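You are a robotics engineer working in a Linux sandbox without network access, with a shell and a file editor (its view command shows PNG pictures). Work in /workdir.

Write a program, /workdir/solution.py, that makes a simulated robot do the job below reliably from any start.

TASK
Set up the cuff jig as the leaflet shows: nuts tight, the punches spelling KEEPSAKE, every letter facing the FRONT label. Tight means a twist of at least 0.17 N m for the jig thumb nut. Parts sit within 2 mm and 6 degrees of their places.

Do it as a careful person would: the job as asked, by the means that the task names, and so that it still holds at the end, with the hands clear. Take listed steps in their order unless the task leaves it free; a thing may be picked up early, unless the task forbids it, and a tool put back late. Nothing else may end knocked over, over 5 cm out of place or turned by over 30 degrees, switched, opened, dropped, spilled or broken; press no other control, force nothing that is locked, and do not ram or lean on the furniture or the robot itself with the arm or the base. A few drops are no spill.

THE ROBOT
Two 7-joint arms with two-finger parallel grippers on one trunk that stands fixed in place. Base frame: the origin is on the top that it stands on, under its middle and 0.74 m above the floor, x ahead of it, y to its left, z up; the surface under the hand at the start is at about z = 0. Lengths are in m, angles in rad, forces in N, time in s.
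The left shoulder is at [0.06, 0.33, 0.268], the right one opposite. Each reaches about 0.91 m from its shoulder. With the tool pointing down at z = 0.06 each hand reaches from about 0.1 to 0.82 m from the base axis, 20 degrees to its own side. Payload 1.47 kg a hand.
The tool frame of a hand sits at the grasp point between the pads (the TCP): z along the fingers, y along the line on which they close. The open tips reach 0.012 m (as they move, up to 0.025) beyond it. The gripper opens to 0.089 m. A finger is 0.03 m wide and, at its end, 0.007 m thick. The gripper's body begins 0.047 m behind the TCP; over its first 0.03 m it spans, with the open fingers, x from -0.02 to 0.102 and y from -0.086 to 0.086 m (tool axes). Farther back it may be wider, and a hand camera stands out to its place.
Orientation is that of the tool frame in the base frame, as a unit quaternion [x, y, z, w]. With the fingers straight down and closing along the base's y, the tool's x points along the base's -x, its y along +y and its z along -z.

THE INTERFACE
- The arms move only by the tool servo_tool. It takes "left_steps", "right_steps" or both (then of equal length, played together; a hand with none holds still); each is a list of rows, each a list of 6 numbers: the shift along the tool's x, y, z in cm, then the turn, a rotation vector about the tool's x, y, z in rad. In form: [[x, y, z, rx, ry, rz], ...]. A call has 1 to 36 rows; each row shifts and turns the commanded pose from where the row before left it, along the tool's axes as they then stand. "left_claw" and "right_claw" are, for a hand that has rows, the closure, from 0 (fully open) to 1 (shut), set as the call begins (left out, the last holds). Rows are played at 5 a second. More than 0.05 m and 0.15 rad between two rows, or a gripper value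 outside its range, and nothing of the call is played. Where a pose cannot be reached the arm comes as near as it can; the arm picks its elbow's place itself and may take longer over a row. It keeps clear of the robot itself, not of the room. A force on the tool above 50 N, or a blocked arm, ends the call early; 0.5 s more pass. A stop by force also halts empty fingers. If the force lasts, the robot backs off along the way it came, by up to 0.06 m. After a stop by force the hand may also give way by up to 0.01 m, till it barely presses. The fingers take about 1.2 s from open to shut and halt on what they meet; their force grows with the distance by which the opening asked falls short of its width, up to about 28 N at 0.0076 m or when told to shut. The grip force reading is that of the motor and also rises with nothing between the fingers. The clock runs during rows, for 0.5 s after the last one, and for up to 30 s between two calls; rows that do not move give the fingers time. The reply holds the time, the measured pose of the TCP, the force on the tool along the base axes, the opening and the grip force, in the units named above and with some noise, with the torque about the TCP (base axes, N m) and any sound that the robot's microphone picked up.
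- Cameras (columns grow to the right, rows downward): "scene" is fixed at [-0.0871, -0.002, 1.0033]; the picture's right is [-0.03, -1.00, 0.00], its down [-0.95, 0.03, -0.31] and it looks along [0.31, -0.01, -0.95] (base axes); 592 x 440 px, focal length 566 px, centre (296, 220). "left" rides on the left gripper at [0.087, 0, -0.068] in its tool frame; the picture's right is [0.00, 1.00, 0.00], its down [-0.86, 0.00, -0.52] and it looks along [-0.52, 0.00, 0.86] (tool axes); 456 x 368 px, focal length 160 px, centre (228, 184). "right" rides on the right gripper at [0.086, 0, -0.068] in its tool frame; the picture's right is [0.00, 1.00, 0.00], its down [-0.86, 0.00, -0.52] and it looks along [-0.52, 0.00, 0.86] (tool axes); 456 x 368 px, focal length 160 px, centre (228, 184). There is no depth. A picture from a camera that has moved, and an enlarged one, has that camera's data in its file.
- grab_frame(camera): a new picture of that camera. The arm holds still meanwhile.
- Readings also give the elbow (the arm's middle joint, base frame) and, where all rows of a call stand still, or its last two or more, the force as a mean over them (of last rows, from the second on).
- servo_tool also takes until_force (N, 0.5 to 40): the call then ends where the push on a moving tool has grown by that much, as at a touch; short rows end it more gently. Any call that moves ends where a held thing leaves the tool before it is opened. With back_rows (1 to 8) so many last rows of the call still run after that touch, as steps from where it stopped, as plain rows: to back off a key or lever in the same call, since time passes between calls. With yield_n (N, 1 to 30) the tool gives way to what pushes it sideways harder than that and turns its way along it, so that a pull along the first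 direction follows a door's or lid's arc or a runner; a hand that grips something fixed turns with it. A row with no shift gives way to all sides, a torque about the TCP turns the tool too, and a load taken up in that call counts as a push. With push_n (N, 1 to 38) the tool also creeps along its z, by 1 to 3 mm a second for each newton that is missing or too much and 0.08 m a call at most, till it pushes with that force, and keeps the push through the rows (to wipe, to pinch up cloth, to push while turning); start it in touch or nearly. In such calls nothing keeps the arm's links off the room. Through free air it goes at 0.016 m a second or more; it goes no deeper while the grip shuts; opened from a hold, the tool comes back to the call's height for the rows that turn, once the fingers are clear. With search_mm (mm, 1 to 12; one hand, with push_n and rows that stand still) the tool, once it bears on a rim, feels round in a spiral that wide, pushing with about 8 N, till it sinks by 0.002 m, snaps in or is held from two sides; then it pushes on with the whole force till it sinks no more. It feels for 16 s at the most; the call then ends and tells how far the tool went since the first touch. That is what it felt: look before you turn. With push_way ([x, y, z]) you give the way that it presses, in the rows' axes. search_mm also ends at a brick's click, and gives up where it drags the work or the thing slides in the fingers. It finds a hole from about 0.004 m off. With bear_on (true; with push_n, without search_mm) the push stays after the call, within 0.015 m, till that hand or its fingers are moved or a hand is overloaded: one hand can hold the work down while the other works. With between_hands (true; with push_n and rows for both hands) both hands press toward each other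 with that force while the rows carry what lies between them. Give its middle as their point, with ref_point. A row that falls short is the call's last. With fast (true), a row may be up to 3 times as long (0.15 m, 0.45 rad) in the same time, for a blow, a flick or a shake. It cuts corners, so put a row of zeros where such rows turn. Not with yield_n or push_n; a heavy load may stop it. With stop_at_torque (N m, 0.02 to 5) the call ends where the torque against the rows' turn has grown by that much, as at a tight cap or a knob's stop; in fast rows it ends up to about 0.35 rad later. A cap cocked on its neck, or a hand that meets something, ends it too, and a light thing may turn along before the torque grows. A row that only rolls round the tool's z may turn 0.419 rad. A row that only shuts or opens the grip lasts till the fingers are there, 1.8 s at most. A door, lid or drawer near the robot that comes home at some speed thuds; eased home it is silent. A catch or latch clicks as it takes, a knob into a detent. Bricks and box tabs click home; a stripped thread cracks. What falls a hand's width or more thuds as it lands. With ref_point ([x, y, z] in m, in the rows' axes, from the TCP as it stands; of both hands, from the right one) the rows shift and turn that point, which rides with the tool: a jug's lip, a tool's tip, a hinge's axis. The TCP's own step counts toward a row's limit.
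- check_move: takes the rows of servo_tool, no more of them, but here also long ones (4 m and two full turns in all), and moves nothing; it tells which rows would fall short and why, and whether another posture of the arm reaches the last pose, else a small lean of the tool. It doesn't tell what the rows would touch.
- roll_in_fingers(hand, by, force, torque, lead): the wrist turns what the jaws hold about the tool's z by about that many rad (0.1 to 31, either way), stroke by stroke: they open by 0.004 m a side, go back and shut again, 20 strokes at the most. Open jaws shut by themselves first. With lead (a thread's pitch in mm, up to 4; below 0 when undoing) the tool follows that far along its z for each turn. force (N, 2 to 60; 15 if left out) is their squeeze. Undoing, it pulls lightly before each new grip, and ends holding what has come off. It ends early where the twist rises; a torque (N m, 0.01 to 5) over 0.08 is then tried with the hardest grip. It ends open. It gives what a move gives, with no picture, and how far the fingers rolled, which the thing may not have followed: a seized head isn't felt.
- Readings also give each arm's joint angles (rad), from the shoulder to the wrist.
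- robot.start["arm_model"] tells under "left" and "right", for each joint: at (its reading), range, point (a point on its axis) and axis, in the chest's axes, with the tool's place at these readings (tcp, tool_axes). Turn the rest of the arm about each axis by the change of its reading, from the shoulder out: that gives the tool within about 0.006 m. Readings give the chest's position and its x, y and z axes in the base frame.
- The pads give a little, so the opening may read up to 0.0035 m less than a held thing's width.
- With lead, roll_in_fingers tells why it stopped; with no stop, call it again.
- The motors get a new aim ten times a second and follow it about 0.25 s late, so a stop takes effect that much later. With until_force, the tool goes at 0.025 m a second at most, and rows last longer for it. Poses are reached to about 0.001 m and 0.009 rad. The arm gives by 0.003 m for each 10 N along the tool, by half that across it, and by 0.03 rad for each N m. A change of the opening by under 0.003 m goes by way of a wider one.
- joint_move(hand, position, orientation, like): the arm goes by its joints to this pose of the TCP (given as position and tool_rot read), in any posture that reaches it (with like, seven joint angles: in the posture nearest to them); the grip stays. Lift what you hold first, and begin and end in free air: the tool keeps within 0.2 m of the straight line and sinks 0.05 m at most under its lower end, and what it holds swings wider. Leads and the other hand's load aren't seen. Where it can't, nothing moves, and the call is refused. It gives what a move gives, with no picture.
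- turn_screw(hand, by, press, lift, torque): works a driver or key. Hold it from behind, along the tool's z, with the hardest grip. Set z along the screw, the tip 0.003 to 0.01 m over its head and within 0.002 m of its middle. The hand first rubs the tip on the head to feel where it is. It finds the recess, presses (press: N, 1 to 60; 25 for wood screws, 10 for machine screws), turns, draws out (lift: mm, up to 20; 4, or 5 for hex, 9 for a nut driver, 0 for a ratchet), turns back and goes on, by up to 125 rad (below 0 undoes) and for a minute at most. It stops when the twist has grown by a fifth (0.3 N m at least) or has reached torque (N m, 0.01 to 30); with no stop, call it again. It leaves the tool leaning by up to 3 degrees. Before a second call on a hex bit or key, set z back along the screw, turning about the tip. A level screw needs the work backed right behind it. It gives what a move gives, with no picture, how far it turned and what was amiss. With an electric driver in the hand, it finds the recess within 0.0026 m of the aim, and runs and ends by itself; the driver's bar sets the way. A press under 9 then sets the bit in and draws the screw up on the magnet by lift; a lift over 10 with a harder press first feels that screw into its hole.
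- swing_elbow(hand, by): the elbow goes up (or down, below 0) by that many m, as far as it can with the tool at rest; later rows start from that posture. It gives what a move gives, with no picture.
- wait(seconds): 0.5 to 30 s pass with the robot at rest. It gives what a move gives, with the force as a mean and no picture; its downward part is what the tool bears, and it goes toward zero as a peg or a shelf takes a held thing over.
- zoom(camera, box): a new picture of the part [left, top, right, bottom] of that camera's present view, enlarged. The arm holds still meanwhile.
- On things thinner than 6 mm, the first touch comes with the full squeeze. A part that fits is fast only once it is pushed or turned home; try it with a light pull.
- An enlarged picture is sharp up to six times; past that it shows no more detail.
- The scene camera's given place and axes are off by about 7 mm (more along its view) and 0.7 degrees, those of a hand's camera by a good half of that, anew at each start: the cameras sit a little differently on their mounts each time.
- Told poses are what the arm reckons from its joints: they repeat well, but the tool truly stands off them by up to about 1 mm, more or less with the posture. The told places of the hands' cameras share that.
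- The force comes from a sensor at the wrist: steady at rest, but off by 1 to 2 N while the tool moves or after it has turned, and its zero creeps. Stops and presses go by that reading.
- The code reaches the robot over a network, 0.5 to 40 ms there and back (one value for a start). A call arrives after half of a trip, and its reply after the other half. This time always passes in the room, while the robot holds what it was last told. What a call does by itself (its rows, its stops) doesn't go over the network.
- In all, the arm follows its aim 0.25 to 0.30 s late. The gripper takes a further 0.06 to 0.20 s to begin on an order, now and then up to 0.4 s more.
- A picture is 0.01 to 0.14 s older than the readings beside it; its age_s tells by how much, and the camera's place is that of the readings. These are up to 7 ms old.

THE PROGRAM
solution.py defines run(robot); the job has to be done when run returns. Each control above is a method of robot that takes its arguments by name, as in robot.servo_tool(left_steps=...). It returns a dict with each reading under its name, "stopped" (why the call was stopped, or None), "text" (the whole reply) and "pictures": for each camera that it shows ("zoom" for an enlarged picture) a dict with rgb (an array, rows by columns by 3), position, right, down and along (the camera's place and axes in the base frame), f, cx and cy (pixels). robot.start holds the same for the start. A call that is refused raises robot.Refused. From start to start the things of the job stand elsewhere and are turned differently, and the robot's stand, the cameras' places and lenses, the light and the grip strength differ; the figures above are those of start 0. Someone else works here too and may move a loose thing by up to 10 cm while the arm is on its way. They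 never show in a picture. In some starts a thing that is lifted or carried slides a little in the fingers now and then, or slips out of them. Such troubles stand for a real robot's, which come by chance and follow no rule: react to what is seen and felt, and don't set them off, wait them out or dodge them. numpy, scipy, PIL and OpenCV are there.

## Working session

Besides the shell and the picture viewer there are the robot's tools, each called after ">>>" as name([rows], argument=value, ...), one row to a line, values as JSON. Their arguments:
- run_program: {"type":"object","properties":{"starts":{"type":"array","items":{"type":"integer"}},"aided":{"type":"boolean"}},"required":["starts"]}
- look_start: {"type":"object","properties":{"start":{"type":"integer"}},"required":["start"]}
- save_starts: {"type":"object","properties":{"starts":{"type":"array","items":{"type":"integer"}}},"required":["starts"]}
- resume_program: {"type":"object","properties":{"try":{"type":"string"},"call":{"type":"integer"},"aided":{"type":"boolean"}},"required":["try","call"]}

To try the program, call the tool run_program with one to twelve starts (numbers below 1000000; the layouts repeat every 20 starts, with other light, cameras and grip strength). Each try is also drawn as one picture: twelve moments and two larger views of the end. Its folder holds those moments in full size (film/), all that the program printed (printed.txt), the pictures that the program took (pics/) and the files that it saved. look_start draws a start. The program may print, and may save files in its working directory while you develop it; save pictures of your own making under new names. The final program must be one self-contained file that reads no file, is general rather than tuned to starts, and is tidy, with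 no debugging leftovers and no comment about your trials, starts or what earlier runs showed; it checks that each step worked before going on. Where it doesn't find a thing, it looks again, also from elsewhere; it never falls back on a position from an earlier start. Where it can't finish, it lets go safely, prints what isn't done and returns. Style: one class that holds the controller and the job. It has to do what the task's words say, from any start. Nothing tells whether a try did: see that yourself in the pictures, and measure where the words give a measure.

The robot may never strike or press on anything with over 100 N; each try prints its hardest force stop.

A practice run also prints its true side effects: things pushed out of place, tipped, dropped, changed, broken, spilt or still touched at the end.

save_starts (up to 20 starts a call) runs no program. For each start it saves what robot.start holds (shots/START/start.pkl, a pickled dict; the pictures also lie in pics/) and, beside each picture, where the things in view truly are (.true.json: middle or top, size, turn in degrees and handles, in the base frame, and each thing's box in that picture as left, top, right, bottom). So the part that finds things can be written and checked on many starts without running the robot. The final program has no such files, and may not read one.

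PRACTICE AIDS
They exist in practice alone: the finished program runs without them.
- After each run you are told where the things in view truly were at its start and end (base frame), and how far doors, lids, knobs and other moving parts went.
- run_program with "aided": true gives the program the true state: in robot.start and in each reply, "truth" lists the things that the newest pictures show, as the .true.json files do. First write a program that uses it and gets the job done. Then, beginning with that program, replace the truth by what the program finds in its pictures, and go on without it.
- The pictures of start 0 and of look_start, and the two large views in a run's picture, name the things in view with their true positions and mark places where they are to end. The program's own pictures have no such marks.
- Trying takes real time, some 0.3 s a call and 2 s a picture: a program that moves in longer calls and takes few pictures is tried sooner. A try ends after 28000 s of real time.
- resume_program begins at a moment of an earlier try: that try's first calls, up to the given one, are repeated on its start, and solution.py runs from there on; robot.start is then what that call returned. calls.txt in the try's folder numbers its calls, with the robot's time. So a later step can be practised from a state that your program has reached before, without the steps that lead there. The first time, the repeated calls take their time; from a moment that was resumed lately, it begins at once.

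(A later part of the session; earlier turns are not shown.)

```bash
cd /workdir; for s in 3; do sed 's/ pics \[\]//; s/move right //; s/stop None//;s/ T \[[^]]*\]//' runs/007_start$s/printed.txt | cut -c1-190 | sed 's/  */ /g'; done; for s in 5 15; do grep -A1 "JM left\|REFUSED\|roll r\|stop stop" runs/007_start$s/printed.txt | sed 's/  */ /g'| cut -c1-230; done
```

```text
JM left t 2.9 p [0.3633 0.1831 0.8132] err [-0.1 -0.4 -0.2] [-0. -0.001 0.001] F [-1.3, -0.6, 1.5] w 0.0888 0.0 
 q [ 0.73 0. -0.28 0.35 0. 1.9 -2.94] [0.555, 0.007, -0.108, 0.337, 0.002, 1.906, -2.939]
JM right t 6.3 p [ 0.2193 -0.3452 0.2386] err [ 0.1 -0.1 0.3] [-0.003 -0.001 -0. ] F [2.3, 1.2, -3.6] w 0.0888 0.0 
 q [-0.45 -0.85 0.27 2.64 0.13 1.68 -0.22] [-0.442, -0.855, 0.264, 2.637, 0.127, 1.684, -0.213]
t 8.1 p [ 0.2183 -0.3446 0.0778] err [-0.9 0.5 -0.5] [-0.003 -0.001 -0. ] F [2.4, 1.3, -3.7] w 0.0401 0.2 
t 10.4 p [ 0.2184 -0.3446 0.0379] err [-0.8 0.5 -0.4] [-0.003 -0.001 -0. ] F [0.0, 0.3, 0.3] w 0.0401 0.0 
[-0.447, -0.407, 0.431, 3.018, 0.225, 0.864, -0.159]
t 12.0 p [ 0.2184 -0.3446 0.0378] err [-0.8 0.5 -0.5] [-0.003 -0.001 -0. ] F [0.0, 0.0, 0.2] w 0.0228 20.6 
t 13.6 p [ 0.2184 -0.3449 0.128 ] err [-0.8 0.2 -0.3] [-0.003 -0.001 -0. ] F [-0.1, 0.2, -0.2] w 0.0228 21.1 
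t 15.5 p [ 0.1996 -0.2108 0.1283] err [-1.3 0.4 -0. ] [ 0.001 -0.004 0.003] F [-0.3, 0.1, 0.1] w 0.0228 21.2 
t 16.5 p [ 0.2001 -0.2114 0.1103] err [-0.8 -0.2 -0. ] [-0.001 -0. 0. ] F [-0.3, 0.2, -0.1] w 0.0228 20.9 
t 18.4 p [ 0.2005 -0.211 0.1036] err [0. 0. 0.] [0. 0. 0.] F [-0.1, 0.1, -0.3] w 0.0228 20.5 stop stopped in row 6 (right hand): the force on the tool changed by as much as was asked; the 
t 19.7 p [ 0.2005 -0.211 0.1036] err [0. 0. 0.] [0. 0. 0.] F [0.2, -0.1, 0.2] w 0.0401 0.1 
t 20.7 p [ 0.2006 -0.2111 0.1579] err [-0.3 0.1 -0.4] [ 0.001 -0.004 0. ] F [0.2, -0.2, 0.1] w 0.0401 0.1 
REFUSED it found no way there; nothing moved
t 21.7 p [ 0.2001 -0.2122 0.1204] err [ 0.1 -0.2 -0.1] [-0.003 0.001 0. ] F [-0.1, 0.0, 0.2] w 0.0401 0.0 
t 23.3 p [ 0.1998 -0.2122 0.0957] err [-0.2 -0.2 0.2] [0. 0. 0.] F [-0.2, 0.0, 0.1] w 0.0401 0.1 
[0.054, -0.628, 0.702, 2.875, 0.377, 1.173, -0.333] [3.84, -4.189]
roll right t 66.1 p [ 0.2035 -0.2085 0.0912] err [ 3.5 3.5 -4.3] [-0.672 -0.572 -2.425] F [-1.2, -0.6, 1.4] w 0.0348 0.1 
{'stopped': None, 't': 66.1, 'fingers rolled': 12.008, 'strokes': 5, 'pictures': {}} [-0.126, -0.686, 0.897, 2.852, 0.499, 1.201, 2.142]
[{'name': 'jig thumb nut', 'centre': [0.199, -0.212, 0.073], 'size': [0.024, 0.023, 0.014], 'yaw': 179.0, 'tilt': 0, 'foot_top_z': [0.066, 0.08]}]
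t 67.7 p [ 0.2005 -0.2124 0.1863] err [ 0.5 -0.4 0.8] [ 0.002 0.001 -0. ] F [-0.8, -0.8, 1.8] w 0.0401 0.1 
JM right t 70.7 p [ 0.2002 -0.2119 0.1854] err [-0. -0.1 0.2] [-0.002 0.001 0.004] F [0.2, -0.5, 0.5] w 0.0401 0.2 
 q [ 1.92 -1.71 -0.76 2.85 -0.81 1.92 1. ] [1.824, -1.623, -0.745, 2.857, -0.773, 1.833, 0.922]
t 72.0 p [ 0.1997 -0.212 0.1202] err [-0.3 0. -0.3] [-0.003 0.003 0.002] F [0.0, -0.7, 0.3] w 0.0401 0.0 
t 73.6 p [ 0.1999 -0.2121 0.0957] err [-0.1 -0.1 0.2] [-0.003 0.003 0.002] F [-0.1, 0.0, 0.2] w 0.0401 0.0 
[1.641, -1.689, -1.114, 3.056, -1.122, 1.731, 0.86] [2.793, -4.014]
roll right t 138.4 p [ 0.2233 -0.1941 0.1214] err [23.3 17.9 25.9] [-4.000e-03 1.000e-03 -1.018e+00] F [-0.1, 0.0, 0.2] w 0.0 17.2 stop the grip shut on nothing
{'stopped': 'the grip shut on nothing', 't': 138.4, 'fingers rolled': 8.936, 'strokes': 8, 'pictures': {}} [0.344, -0.915, 0.417, 3.021, 0.384, 1.031, 0.717]
[{'name': 'jig thumb nut', 'centre': [0.207, -0.204, 0.072], 'size': [0.024, 0.023, 0.014], 'yaw': 155.0, 'tilt': 0, 'foot_top_z': [0.065, 0.079]}]
t 139.8 p [ 0.1997 -0.2118 0.1854] err [-0.3 0.2 -0.1] [-0. -0.002 0. ] F [0.1, 0.3, 0.0] w 0.0401 0.0 
JM right t 142.9 p [0.1999 0.1383 0.1923] err [-0.1 0.3 0.3] [-0. 0.003 0.003] F [-0.4, -0.1, 0.7] w 0.0401 0.1 
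 q [ 2.43 0.27 -1.23 2.02 0.29 1.05 2.64] [2.393, 0.246, -1.185, 2.021, 0.265, 1.044, 2.651]
t 144.0 p [0.2005 0.1378 0.122 ] err [ 0.5 -0.2 0. ] [-0.001 0.001 0.003] F [-0.5, -0.1, 1.1] w 0.0401 0.1 
t 145.0 p [0.2005 0.1381 0.1721] err [0.5 0.1 0.1] [0.001 0.001 0.003] F [-0.6, 0.0, 0.8] w 0.0401 0.0 
t 147.2 p [ 0.2002 -0.1771 0.1717] err [ 0.2 0.9 -0.3] [0.004 0.001 0.003] F [-0.4, 0.0, 0.8] w 0.0401 0.0 
t 148.3 p [ 0.2 -0.1778 0.1117] err [ 0. 0.2 -0.3] [-0.001 0.004 0.001] F [-0.6, -0.3, 1.0] w 0.0401 0.1 
[1.274, -0.974, -0.557, 3.047, -0.524, 1.058, 2.784]
 
JM left t 2.6 p [0.3635 0.1834 0.8134] err [ 0.2 -0. 0. ] [ 0.002 -0.001 -0.005] F [0.9, 0.6, -0.6] T [-0.04, -0.03, -0.05] w 0.0889 0.1 stop None pics []
 q [-0.37 0. 0.82 0.35 0. 1.9 2.2 ] [-0.469, 0.005, 0.941, 0.346, -0.019, 1.902, 2.194]
--
move right t 18.5 p [ 0.2006 -0.1611 0.0981] err [0. 0. 0.] [0. 0. 0.] F [0.3, -0.2, -0.1] T [-0.01, 0.07, 0.02] w 0.0234 28.3 stop stopped in row 8 (right hand): the force on the tool changed by as much as was asked; the commande
move right t 19.8 p [ 0.2006 -0.1603 0.0979] err [ 0. 0.8 -0.2] [0. 0. 0.] F [-0.1, 0.0, -0.2] T [0.0, -0.02, 0.0] w 0.0395 0.0 stop None pics []
--
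roll right t 67.4 p [ 0.1978 -0.1613 0.0931] err [-2.2 0.7 -2.4] [-8.000e-03 2.000e-03 -2.581e+00] F [-0.5, 0.0, -0.3] T [0.0, -0.08, -0.01] w 0.036 0.1 stop None pics []
{'stopped': None, 't': 67.4, 'head pan, tilt': [-0.321, 1.073], 'fingers rolled': 12.008, 'strokes': 5, 'pictures': {}} [0.487, -0.808, 0.52, 3.053, 0.487, 0.89, 2.246]
--
roll right t 126.1 p [ 0.1984 -0.1617 0.0928] err [-1.6 0.3 -2.7] [0.012 0.001 0.569] F [-0.6, 0.2, -0.2] T [-0.03, -0.08, 0.0] w 0.0353 0.1 stop None pics []
{'stopped': None, 't': 126.1, 'head pan, tilt': [-0.321, 1.073], 'fingers rolled': 12.008, 'strokes': 5, 'pictures': {}} [0.846, -0.752, 0.04, 3.079, 0.051, 0.81, -0.604]
JM left t 2.8 p [0.3634 0.1834 0.8139] err [ 0.1 -0.1 0.4] [-0. -0.002 0.002] F [2.0, 0.3, -1.7] T [-0.17, 0.01, -0.13] w 0.0887 0.1 stop None pics []
 q [ 0.59 0. -0.14 0.35 0. 1.9 -2.93] [0.466, 0.002, -0.016, 0.347, 0.0, 1.899, -2.929]
--
move right t 18.9 p [ 0.2007 -0.2111 0.0979] err [0. 0. 0.] [0. 0. 0.] F [0.7, 0.0, -0.1] T [-0.07, 0.04, -0.02] w 0.0236 28.2 stop stopped in row 8 (right hand): the force on the tool changed by as much as was asked; the commande
move right t 20.3 p [ 0.2015 -0.2107 0.0978] err [ 0.8 0.4 -0.1] [0. 0. 0.] F [0.2, 0.1, -0.1] T [-0.02, 0.03, -0.01] w 0.0397 0.2 stop None pics []
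--
roll right t 86.3 p [ 0.2002 -0.212 0.0946] err [ 0.2 0. -0.9] [-0.007 0.005 -2.592] F [-0.2, -0.1, -1.1] T [0.01, -0.02, 0.0] w 0.0353 0.0 stop None pics []
{'stopped': None, 't': 86.3, 'fingers rolled': 12.008, 'strokes': 8, 'pictures': {}} [0.389, -1.059, 0.457, 3.154, 0.468, 1.052, 2.272]
--
REFUSED it found no way there; nothing moved
move right t 89.3 p [ 0.2004 -0.2121 0.1205] err [ 0.4 -0.1 0. ] [-0.004 0.002 -0.003] F [-0.4, -0.1, -0.4] T [0.0, -0.05, 0.01] w 0.04 0.0 stop None pics []
--
roll right t 140.5 p [ 0.2005 -0.2072 0.0937] err [ 0.5 4.8 -1.8] [0.009 0.002 0.549] F [0.1, -0.1, 0.2] T [0.02, 0.02, -0.01] w 0.0353 0.1 stop None pics []
{'stopped': None, 't': 140.5, 'fingers rolled': 12.008, 'strokes': 5, 'pictures': {}} [0.403, -1.025, 0.447, 3.147, 0.464, 1.026, 1.733]
```

```bash
cd /workdir; ls; wc -l *.py; cat base.py; cat kin.py
```

```text
base.py
geo.py
kin.py
m2.py
m3.py
m_jig.py
mont.py
par.pkl
pics
runs
shots
solution.py
start0
v
   45 base.py
   95 geo.py
   26 kin.py
   16 m2.py
   36 m3.py
   27 m_jig.py
   13 mont.py
   94 solution.py
  352 total
import numpy as np, pickle, time
from scipy.spatial.transform import Rotation as Rot
from PIL import Image
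DOWN=Rot.from_quat([0,1,0,0])
def down(yaw=0,pitch=0):
    return Rot.from_euler('z',yaw,degrees=True)*DOWN*Rot.from_euler('y',pitch,degrees=True)
class B:
    def __init__(s,robot):
        s.r=robot; s.last=robot.start; s.n=0
        s.cmd={h:(np.array(s.last[h+'_position']),Rot.from_quat(s.last[h+'_tool_rot'])) for h in('left','right')}
    def pose(s,h): return np.array(s.last[h+'_position']),Rot.from_quat(s.last[h+'_tool_rot'])
    def rows(s,h,p,R,step=0.04,astep=0.12):
        p0,R0=s.cmd[h]; p=np.array(p,float)
        rv=(R0.inv()*R).as_rotvec()
        n=max(1,int(np.ceil(max(np.linalg.norm(p-p0)/step,np.linalg.norm(rv)/astep))))
        out=[];Rc=R0
        for i in range(n):
            out.append([float(v) for v in list(Rc.inv().apply((p-p0)/n)*100)+list(rv/n)]);Rc=Rc*Rot.from_rotvec(rv/n)
        return out
    def move(s,h,p,R=None,claw=None,step=0.04,astep=0.12,pad=0,**kw):
        if R is None:R=s.cmd[h][1]
        rows=s.rows(h,p,R,step,astep)+[[0]*6]*pad
        for i in range(0,len(rows),36):
            a={h+'_steps':rows[i:i+36]}
            if claw is not None:a[h+'_claw']=claw
            s.last=s.r.servo_tool(**a,**kw)
            if s.last['stopped']:break
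        s.cmd[h]=(np.array(p,float),R)
        if s.last['stopped']: s.cmd[h]=s.pose(h)
        s.log(h,'move')
        return s.last
    def log(s,h,tag):
        L=s.last;p,R=s.pose(h)
        print(tag,h,'t',L['t'],'p',p,'err',np.round((p-s.cmd[h][0])*1000,1),np.round((R*s.cmd[h][1].inv()).as_rotvec(),3),'F',L[h+'_force'],'T',L[h+'_torque'],'w',L[h+'_gripper_width'],L[h+'_gripper_force'],'stop',L['stopped'],'pics',list(L.get('pictures',{})))
    def save(s,name,pic):
        pickle.dump(dict(pic,state={k:v for k,v in s.last.items() if k!='pictures'}),open(name+'.pkl','wb')); Image.fromarray(pic['rgb']).save(name+'.png')
    def grab(s,c,name):
        o=s.r.grab_frame(camera=c); s.save(name,o['pictures'][c]); return o['pictures'][c]
    def zoom(s,c,box,name):
        o=s.r.zoom(camera=c,box=[int(b) for b in box]); p=o['pictures']['zoom']; s.save(name,p)

        return p
def proj(pic,P):
    d=np.array(P,float)-pic['position']; z=d@pic['along']
    return np.stack([pic['cx']+pic['f']*(d@pic['right'])/z,pic['cy']+pic['f']*(d@pic['down'])/z],-1)
import numpy as np,pickle
from scipy.spatial.transform import Rotation as Rot
from scipy.optimize import least_squares
import cv2
def fk(m,q,all=False):
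    T=np.eye(4);T[2,3]=.268;pts=[];ax=[]
    for a,p,d in zip(m['axis'],m['point'],np.array(q)-m['at']):
        pts.append(T[:3,:3]@p+T[:3,3]);ax.append(T[:3,:3]@a)
        S=np.eye(4);S[:3,:3]=cv2.Rodrigues(np.array(a)*d)[0];S[:3,3]=p-S[:3,:3]@p;T=T@S
    E=np.eye(4);E[:3,:3]=np.array(m['tool_axes']).T;E[:3,3]=m['tcp']
    return T@E,np.array(pts),np.array(ax)
def ik(m,p,R,lean,q0):
    def res(q):
        T,P,A=fk(m,q)
        return np.r_[(T[:3,3]-p)*10,cv2.Rodrigues(T[:3,:3]@R.as_matrix().T)[0].ravel()*2,(A[3,2]-np.sin(lean))*.3]
    r=np.array(m['range']);o=least_squares(res,np.clip(q0,r[:,0]+.01,r[:,1]-.01),bounds=r.T)
    return o.x,np.abs(o.fun[:6]).max()
if __name__=='__main__':
    from base import down
    np.set_printoptions(precision=2,suppress=True)
    s=pickle.load(open('shots/0/start.pkl','rb'));m=s['arm_model']['right']
    for q in([-0.723, -0.867, 1.541, 1.813, 0.667, 1.593, 2.22],[2.054, -1.405, -0.696, 2.222, -0.768, 1.719, -0.127]):
        T,P,A=fk(m,q);print(T[:3,3],A[3],P[3])
    for name,p,yaw,pitch in(('stud',[.2,-.212,.088],-140,0),('stud20',[.2,-.212,.095],-140,20),('nut',[.218,-.345,.035],-185,0),('nut',[.22,-.345,.035],-185,20),('nut',[.22,-.345,.035],-185,-20),('slot',[.2,-.178,.107],-270,0),('rack',[.2,.188,.083],-270,0)):
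        for lean in(0,.3,.6,.9):
            az=np.arctan2(p[1]+.33,p[0]-.06);q,e=ik(m,p,down(yaw,pitch),lean,[az,-.3,.3,2.6,0,.8,az-np.pi-np.radians(yaw)]);print(name,pitch,lean,q,round(e,3),fk(m,q)[1][3])
```

```bash
cd /workdir; cat geo.py; cat m_jig.py; ls runs; ls runs/006_start10
```

```text
import numpy as np, cv2, pickle, glob
from scipy.spatial.transform import Rotation as Rot
from scipy.optimize import least_squares
def frame(p=(0,0,0),rv=(0,0,0)):
    T=np.eye(4);T[:3,:3]=Rot.from_rotvec(rv).as_matrix();T[:3,3]=p;return T
def tf(T,P): return np.asarray(P,float)@T[:3,:3].T+T[:3,3]
inv=np.linalg.inv
def load(f):
    d=pickle.load(open(f,'rb'));s=d['state']
    T=np.eye(4);T[:3,:3]=Rot.from_matrix(np.c_[d['right'],d['down'],d['along']]).as_matrix();T[:3,3]=np.array(d['position'])*1000
    d['T']=T;d['name']=f
    d['tool']=frame(np.array(s['right_position'])*1000,Rot.from_quat(s['right_tool_rot']).as_rotvec());d['w']=s['right_gripper_width']*1000
    d['img']=cv2.GaussianBlur(d['rgb'].astype(np.float32),(0,0),0.8)
    return d
def project(d,T,P,k=(0,0,0,0)):
    q=tf(inv(T),P);u=q[:,:2]/q[:,2:]
    u=u*(1+k[0]+k[1]*(u**2).sum(1,keepdims=True))
    return u*d['f']+[d['cx']-0.5+k[2],d['cy']-0.5+k[3]]
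def line(a,b,n=8,m=0.12):
    a=np.array(a,float);b=np.array(b,float);t=np.linspace(m,1-m,n)[:,None]
    return np.c_[a+t*(b-a),np.tile((b-a)/np.linalg.norm(b-a),(n,1))]
def rect(x0,x1,y0,y1,z,nx=8,ny=8):
    return [line([x0,y0,z],[x1,y0,z],nx),line([x0,y1,z],[x1,y1,z],nx),line([x0,y0,z],[x0,y1,z],ny),line([x1,y0,z],[x1,y1,z],ny)]
def circ(x,y,z,r,n=20):
    a=np.arange(n)*2*np.pi/n
    return np.c_[x+r*np.cos(a),y+r*np.sin(a),a*0+z,-np.sin(a),np.cos(a),a*0]
def sil(x,y,r,z0,z1,eye,n=8):
    v=eye[:2]-[x,y];L=np.linalg.norm(v);a=np.arctan2(v[1],v[0]);b=np.arccos(min(r/L,1))
    return [line([x+r*np.cos(a+s*b),y+r*np.sin(a+s*b),z0],[x+r*np.cos(a+s*b),y+r*np.sin(a+s*b),z1],n) for s in(-1,1)]
def hidden(P,eye,boxes=(),cyls=(),eps=0.15):
    D=eye-P;D=np.where(abs(D)<1e-9,1e-9,D);out=np.zeros(len(P),bool)
    for b in boxes:
        b=np.sort(np.array(b,float).reshape(3,2),1);a=(b[:,0]+eps-P)/D;c=(b[:,1]-eps-P)/D
        out|=np.maximum(np.minimum(a,c).max(1),0)<np.minimum(np.maximum(a,c).min(1),1)
    for x,y,r,z0,z1 in cyls:
        q=P[:,:2]-[x,y];A=(D[:,:2]**2).sum(1);B=(q*D[:,:2]).sum(1);dd=B*B-A*((q*q).sum(1)-(r-eps)**2);s=np.sqrt(np.maximum(dd,0))
        a=(z0+eps-P[:,2])/D[:,2];c=(z1-eps-P[:,2])/D[:,2]
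        out|=(dd>0)&(np.maximum(np.maximum((-B-s)/A,np.minimum(a,c)),0)<np.minimum((-B+s)/A,np.maximum(a,c)))
    return out
def tipz(w): return 12+np.sqrt(55**2-(35.465-(88.8-w)/2)**2)-42.04
def handboxes(w):
    t=tipz(w);o=[(-45,42,-70,70,-60,-44)]
    for s in(-1,1):o+=[(-17,17,s*(w/2-.5),s*(w/2+9),t-60,t+2),(-10,10,s*w/2,s*(w/2+17),t-60,t-12),(-15,15,s*w/2,s*70,-50,t-42)]
    return o
def find(d,uv,nn,rad,sig):
    off=np.arange(-rad-1,rad+2.)
    tt=np.c_[-nn[:,1],nn[:,0]]
    prof=0
    for a in(-2,-1,0,1,2):
        g=(uv[:,None]+nn[:,None]*off[None,:,None]+tt[:,None]*a).astype(np.float32)
        prof=prof+cv2.remap(d['img'],g[...,0],g[...,1],cv2.INTER_LINEAR,borderMode=cv2.BORDER_REPLICATE)/5
    G=np.linalg.norm(prof[:,2:]-prof[:,:-2],axis=2);o=off[1:-1]
    pk=np.zeros_like(G,bool);pk[:,1:-1]=(G[:,1:-1]>=G[:,:-2])&(G[:,1:-1]>G[:,2:])
    S=pk*np.sqrt(G)*np.exp(-o**2/2/sig**2);j=S.argmax(1).clip(1,len(o)-2);i=np.arange(len(j))
    a,b,c=G[i,j-1],G[i,j],G[i,j+1]
    return o[j]+np.clip(.5*(a-c)/np.minimum(a-2*b+c,-1e-6),-1,1),b*(S.max(1)>0)
def solve(shots,model,par,free,sigs=(6,4,2,1,.6,.4,.4),prior=None,draw=None,hand=True):
    """model(par,eye_fn,d)->(T_part, edges, boxes, cyls)"""
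    par=dict(par)
    def cam(p,d):
        r=d.get('run','')
        return d['T']@frame([p.get(r+k,0) for k in('tx','ty','tz')],np.array([p.get(r+k,0) for k in('rx','ry','rz')])/200)
    def ev(p,d):
        C=cam(p,d);Tp,E,bx,cy=model(p,C[:3,3],d);k=[p.get(n,0) for n in('df','k1','du','dv')]
        W=tf(Tp,E[:,:3]);return C,Tp,E,bx,cy,W,project(d,C,W,k),k
    x0=np.array([par.get(k,0.) for k in free],float)
    for it,sg in enumerate(sigs):
        M=[]
        for d in shots:
            C,Tp,E,bx,cy,W,uv,k=ev(par,d)
            t=project(d,C,tf(Tp,E[:,:3]+E[:,3:]*.1),k)-uv;t/=np.linalg.norm(t,axis=1,keepdims=True)+1e-12;nn=np.c_[-t[:,1],t[:,0]]
            ok=~hidden(E[:,:3],tf(inv(Tp),C[:3,3]),bx,cy)&(uv>4).all(1)&(uv<[d['rgb'].shape[1]-5,d['rgb'].shape[0]-5]).all(1)
            if hand: ok&=~hidden(tf(inv(d['tool']),W),tf(inv(d['tool']),C[:3,3]),handboxes(d['w']))
            sc=d['f']/np.median(tf(inv(C),W[ok] if ok.any() else W)[:,2])
            s=max(sg*sc,1.5);o,g=find(d,uv,nn,int(2.5*s)+1,s);ok&=g>8
            M.append((ok,uv+nn*o[:,None],nn,sc))
        def res(x):
            p=dict(par,**dict(zip(free,x)))
            return np.concatenate([((ev(p,d)[6]-m)*nn).sum(1)[ok]/sc for d,(ok,m,nn,sc) in zip(shots,M)])
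        pw=np.array([(prior or{}).get(k,.02) if (it>1 or k[-2:] in('tx','ty','tz','rx','ry','rz','ox','oy','oz')) else 30 for k in free])
        x=np.array([par.get(k,0.) for k in free],float);r0=res(x);J=np.stack([(res(x+np.eye(len(x))[i]*1e-4)-r0)/1e-4 for i in range(len(x))],1);dx=x*0
        for _ in range(15):
            w=1/(1+((r0+J@dx)/(sg*.3))**2);dx=-np.linalg.solve(J.T@(J*w[:,None])+np.diag(pw**2),J.T@(w*r0)+pw**2*(x-x0))
        par.update(zip(free,x+dx))
    r=r0+J@dx;print('n',len(r),'med',np.median(abs(r)).round(3),{k:round(float(par[k]),3 if k in('df','k1') else 2) for k in free})
    if draw:
        ims=[]
        for d,(ok,m,nn,sc) in zip(shots,M):
            im=d['rgb'].copy();uv=ev(par,d)[6];e=abs(((uv-m)*nn).sum(1))/sc
            for u,q in zip(uv[ok],e[ok]): cv2.circle(im,(int(u[0]*16),int(u[1]*16)),12,(0,255,0) if q<.25 else (255,0,0),-1,cv2.LINE_AA,4)
            ims.append(im)
        ims=ims[:12]
        while len(ims)%4:ims.append(ims[0]*0)
        cv2.imwrite(draw,np.vstack([np.hstack(ims[i:i+4]) for i in range(0,len(ims),4)])[...,::-1])
    return par
from geo import *
def jig(p,eye,d):
    r=d['run'];v=d['view']
    T=frame(np.array([p[r+'ox'],p[r+'oy'],8+p.get(r+'oz',0)])+[p.get(v+k,0) for k in 'xyz'],[0,0,-np.pi/2+p.get(r+'oa',0)/100]);e=tf(inv(T),eye)
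    E=rect(-p['L'],p['L'],-p['W'],p['W'],p['H'],30,10)+rect(-p['bi'],p['bi'],-p['aw'],p['aw'],p['ah'],20,2)[:2]
    bx=[(-p['L'],p['L'],-p['W'],p['W'],0,p['H']),(-p['bi'],p['bi'],-p['aw'],p['aw'],0,p['ah'])];cy=[]
    for s in(-1,1):
        x=s*p['S']
        E+=[circ(x,0,p['sh'],p['sr']),circ(x,0,p['th'],p['tr'],12)]+sil(x,0,p['r'],p['sh'],p['th'],e)+sil(x,0,p['sr'],p['H'],p['sh'],e,4)
        cy+=[(x,0,p['sr'],0,p['sh']),(x,0,p['r'],0,p['th']-1)]
        bx+=[(s*p['bi'],s*p['bo'],-p['wo'],p['wo'],0,p['bh'])]
        E+=[line([s*p[k],-8,z],[s*p[k],8,z],4) for k,z in(('bo',p['bh']),('bi',p['ah']))]
        for q in(-1,1):
            bx+=[(s*p['be'],s*p['bi'],q*p['wi'],q*p['wo'],0,p['bh'])]
            for z in(p['H'],p['bh']): E+=rect(s*p['be'],s*p['bi'],q*p['wi'],q*p['wo'],z,4,2)[:3]
    return T,np.vstack(E),bx,cy
sh=[]
for r,g in(('b','runs/004_start1'),('a','runs/003_start3')):
    for f in sorted(glob.glob(g+'/jig_*_z*.pkl')):
        d=load(f);d['run']=r;d['view']='v'+r+f[-8];sh.append(d)
        if f.endswith('z0.pkl'):
            X=inv(d['tool'])@d['T'];print(X[:3,3].round(2),Rot.from_matrix(X[:3,:3]).as_rotvec().round(4))
par=dict(aox=200,aoy=-120,box=200,boy=-70,L=108,W=30,H=16,bi=76,bo=81,be=62,wi=9,wo=13,bh=30,aw=7,ah=24,S=92,sh=34,sr=10,th=67,tr=2.3,r=3)
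cal=[r+k for r in'ab' for k in('tx','ty','tz','rx','ry','rz')]
par=solve(sh,jig,par,cal+list(par)+['aoa','boa'],sigs=(5,3,2,1.5,1,1,.6,.4,.4))
vs=sorted({d['view']+k for d in sh for k in'xyz'})
par=solve(sh,jig,par,list(par)+['df','k1','du','dv']+vs,sigs=(1,1,.6,.4,.4),draw='v/a.png',prior={k:1 for k in vs})
002_start0
003_start3
004_start1
005_start1
006_start10
006_start12
006_start17
006_start28
006_start3
006_start5
007_start15
007_start3
007_start5
a_bar_0.pkl
a_bar_1.pkl
a_bar_2.pkl
a_blank_0.pkl
a_blank_1.pkl
a_blank_2.pkl
a_nut_0.pkl
a_nut_1.pkl
a_nut_2.pkl
b_blank_0.pkl
b_blank_1.pkl
b_blank_2.pkl
b_mid_0.pkl
b_mid_1.pkl
b_mid_2.pkl
b_nut_0.pkl
b_nut_1.pkl
b_nut_2.pkl
b_rack_0.pkl
b_rack_1.pkl
b_rack_2.pkl
cal0.pkl
cal180.pkl
cal270.pkl
cal90.pkl
calls.txt
film
film.png
over.pkl
over2.pkl
overfull.pkl
pics
printed.txt
rack.pkl
solution.py
```

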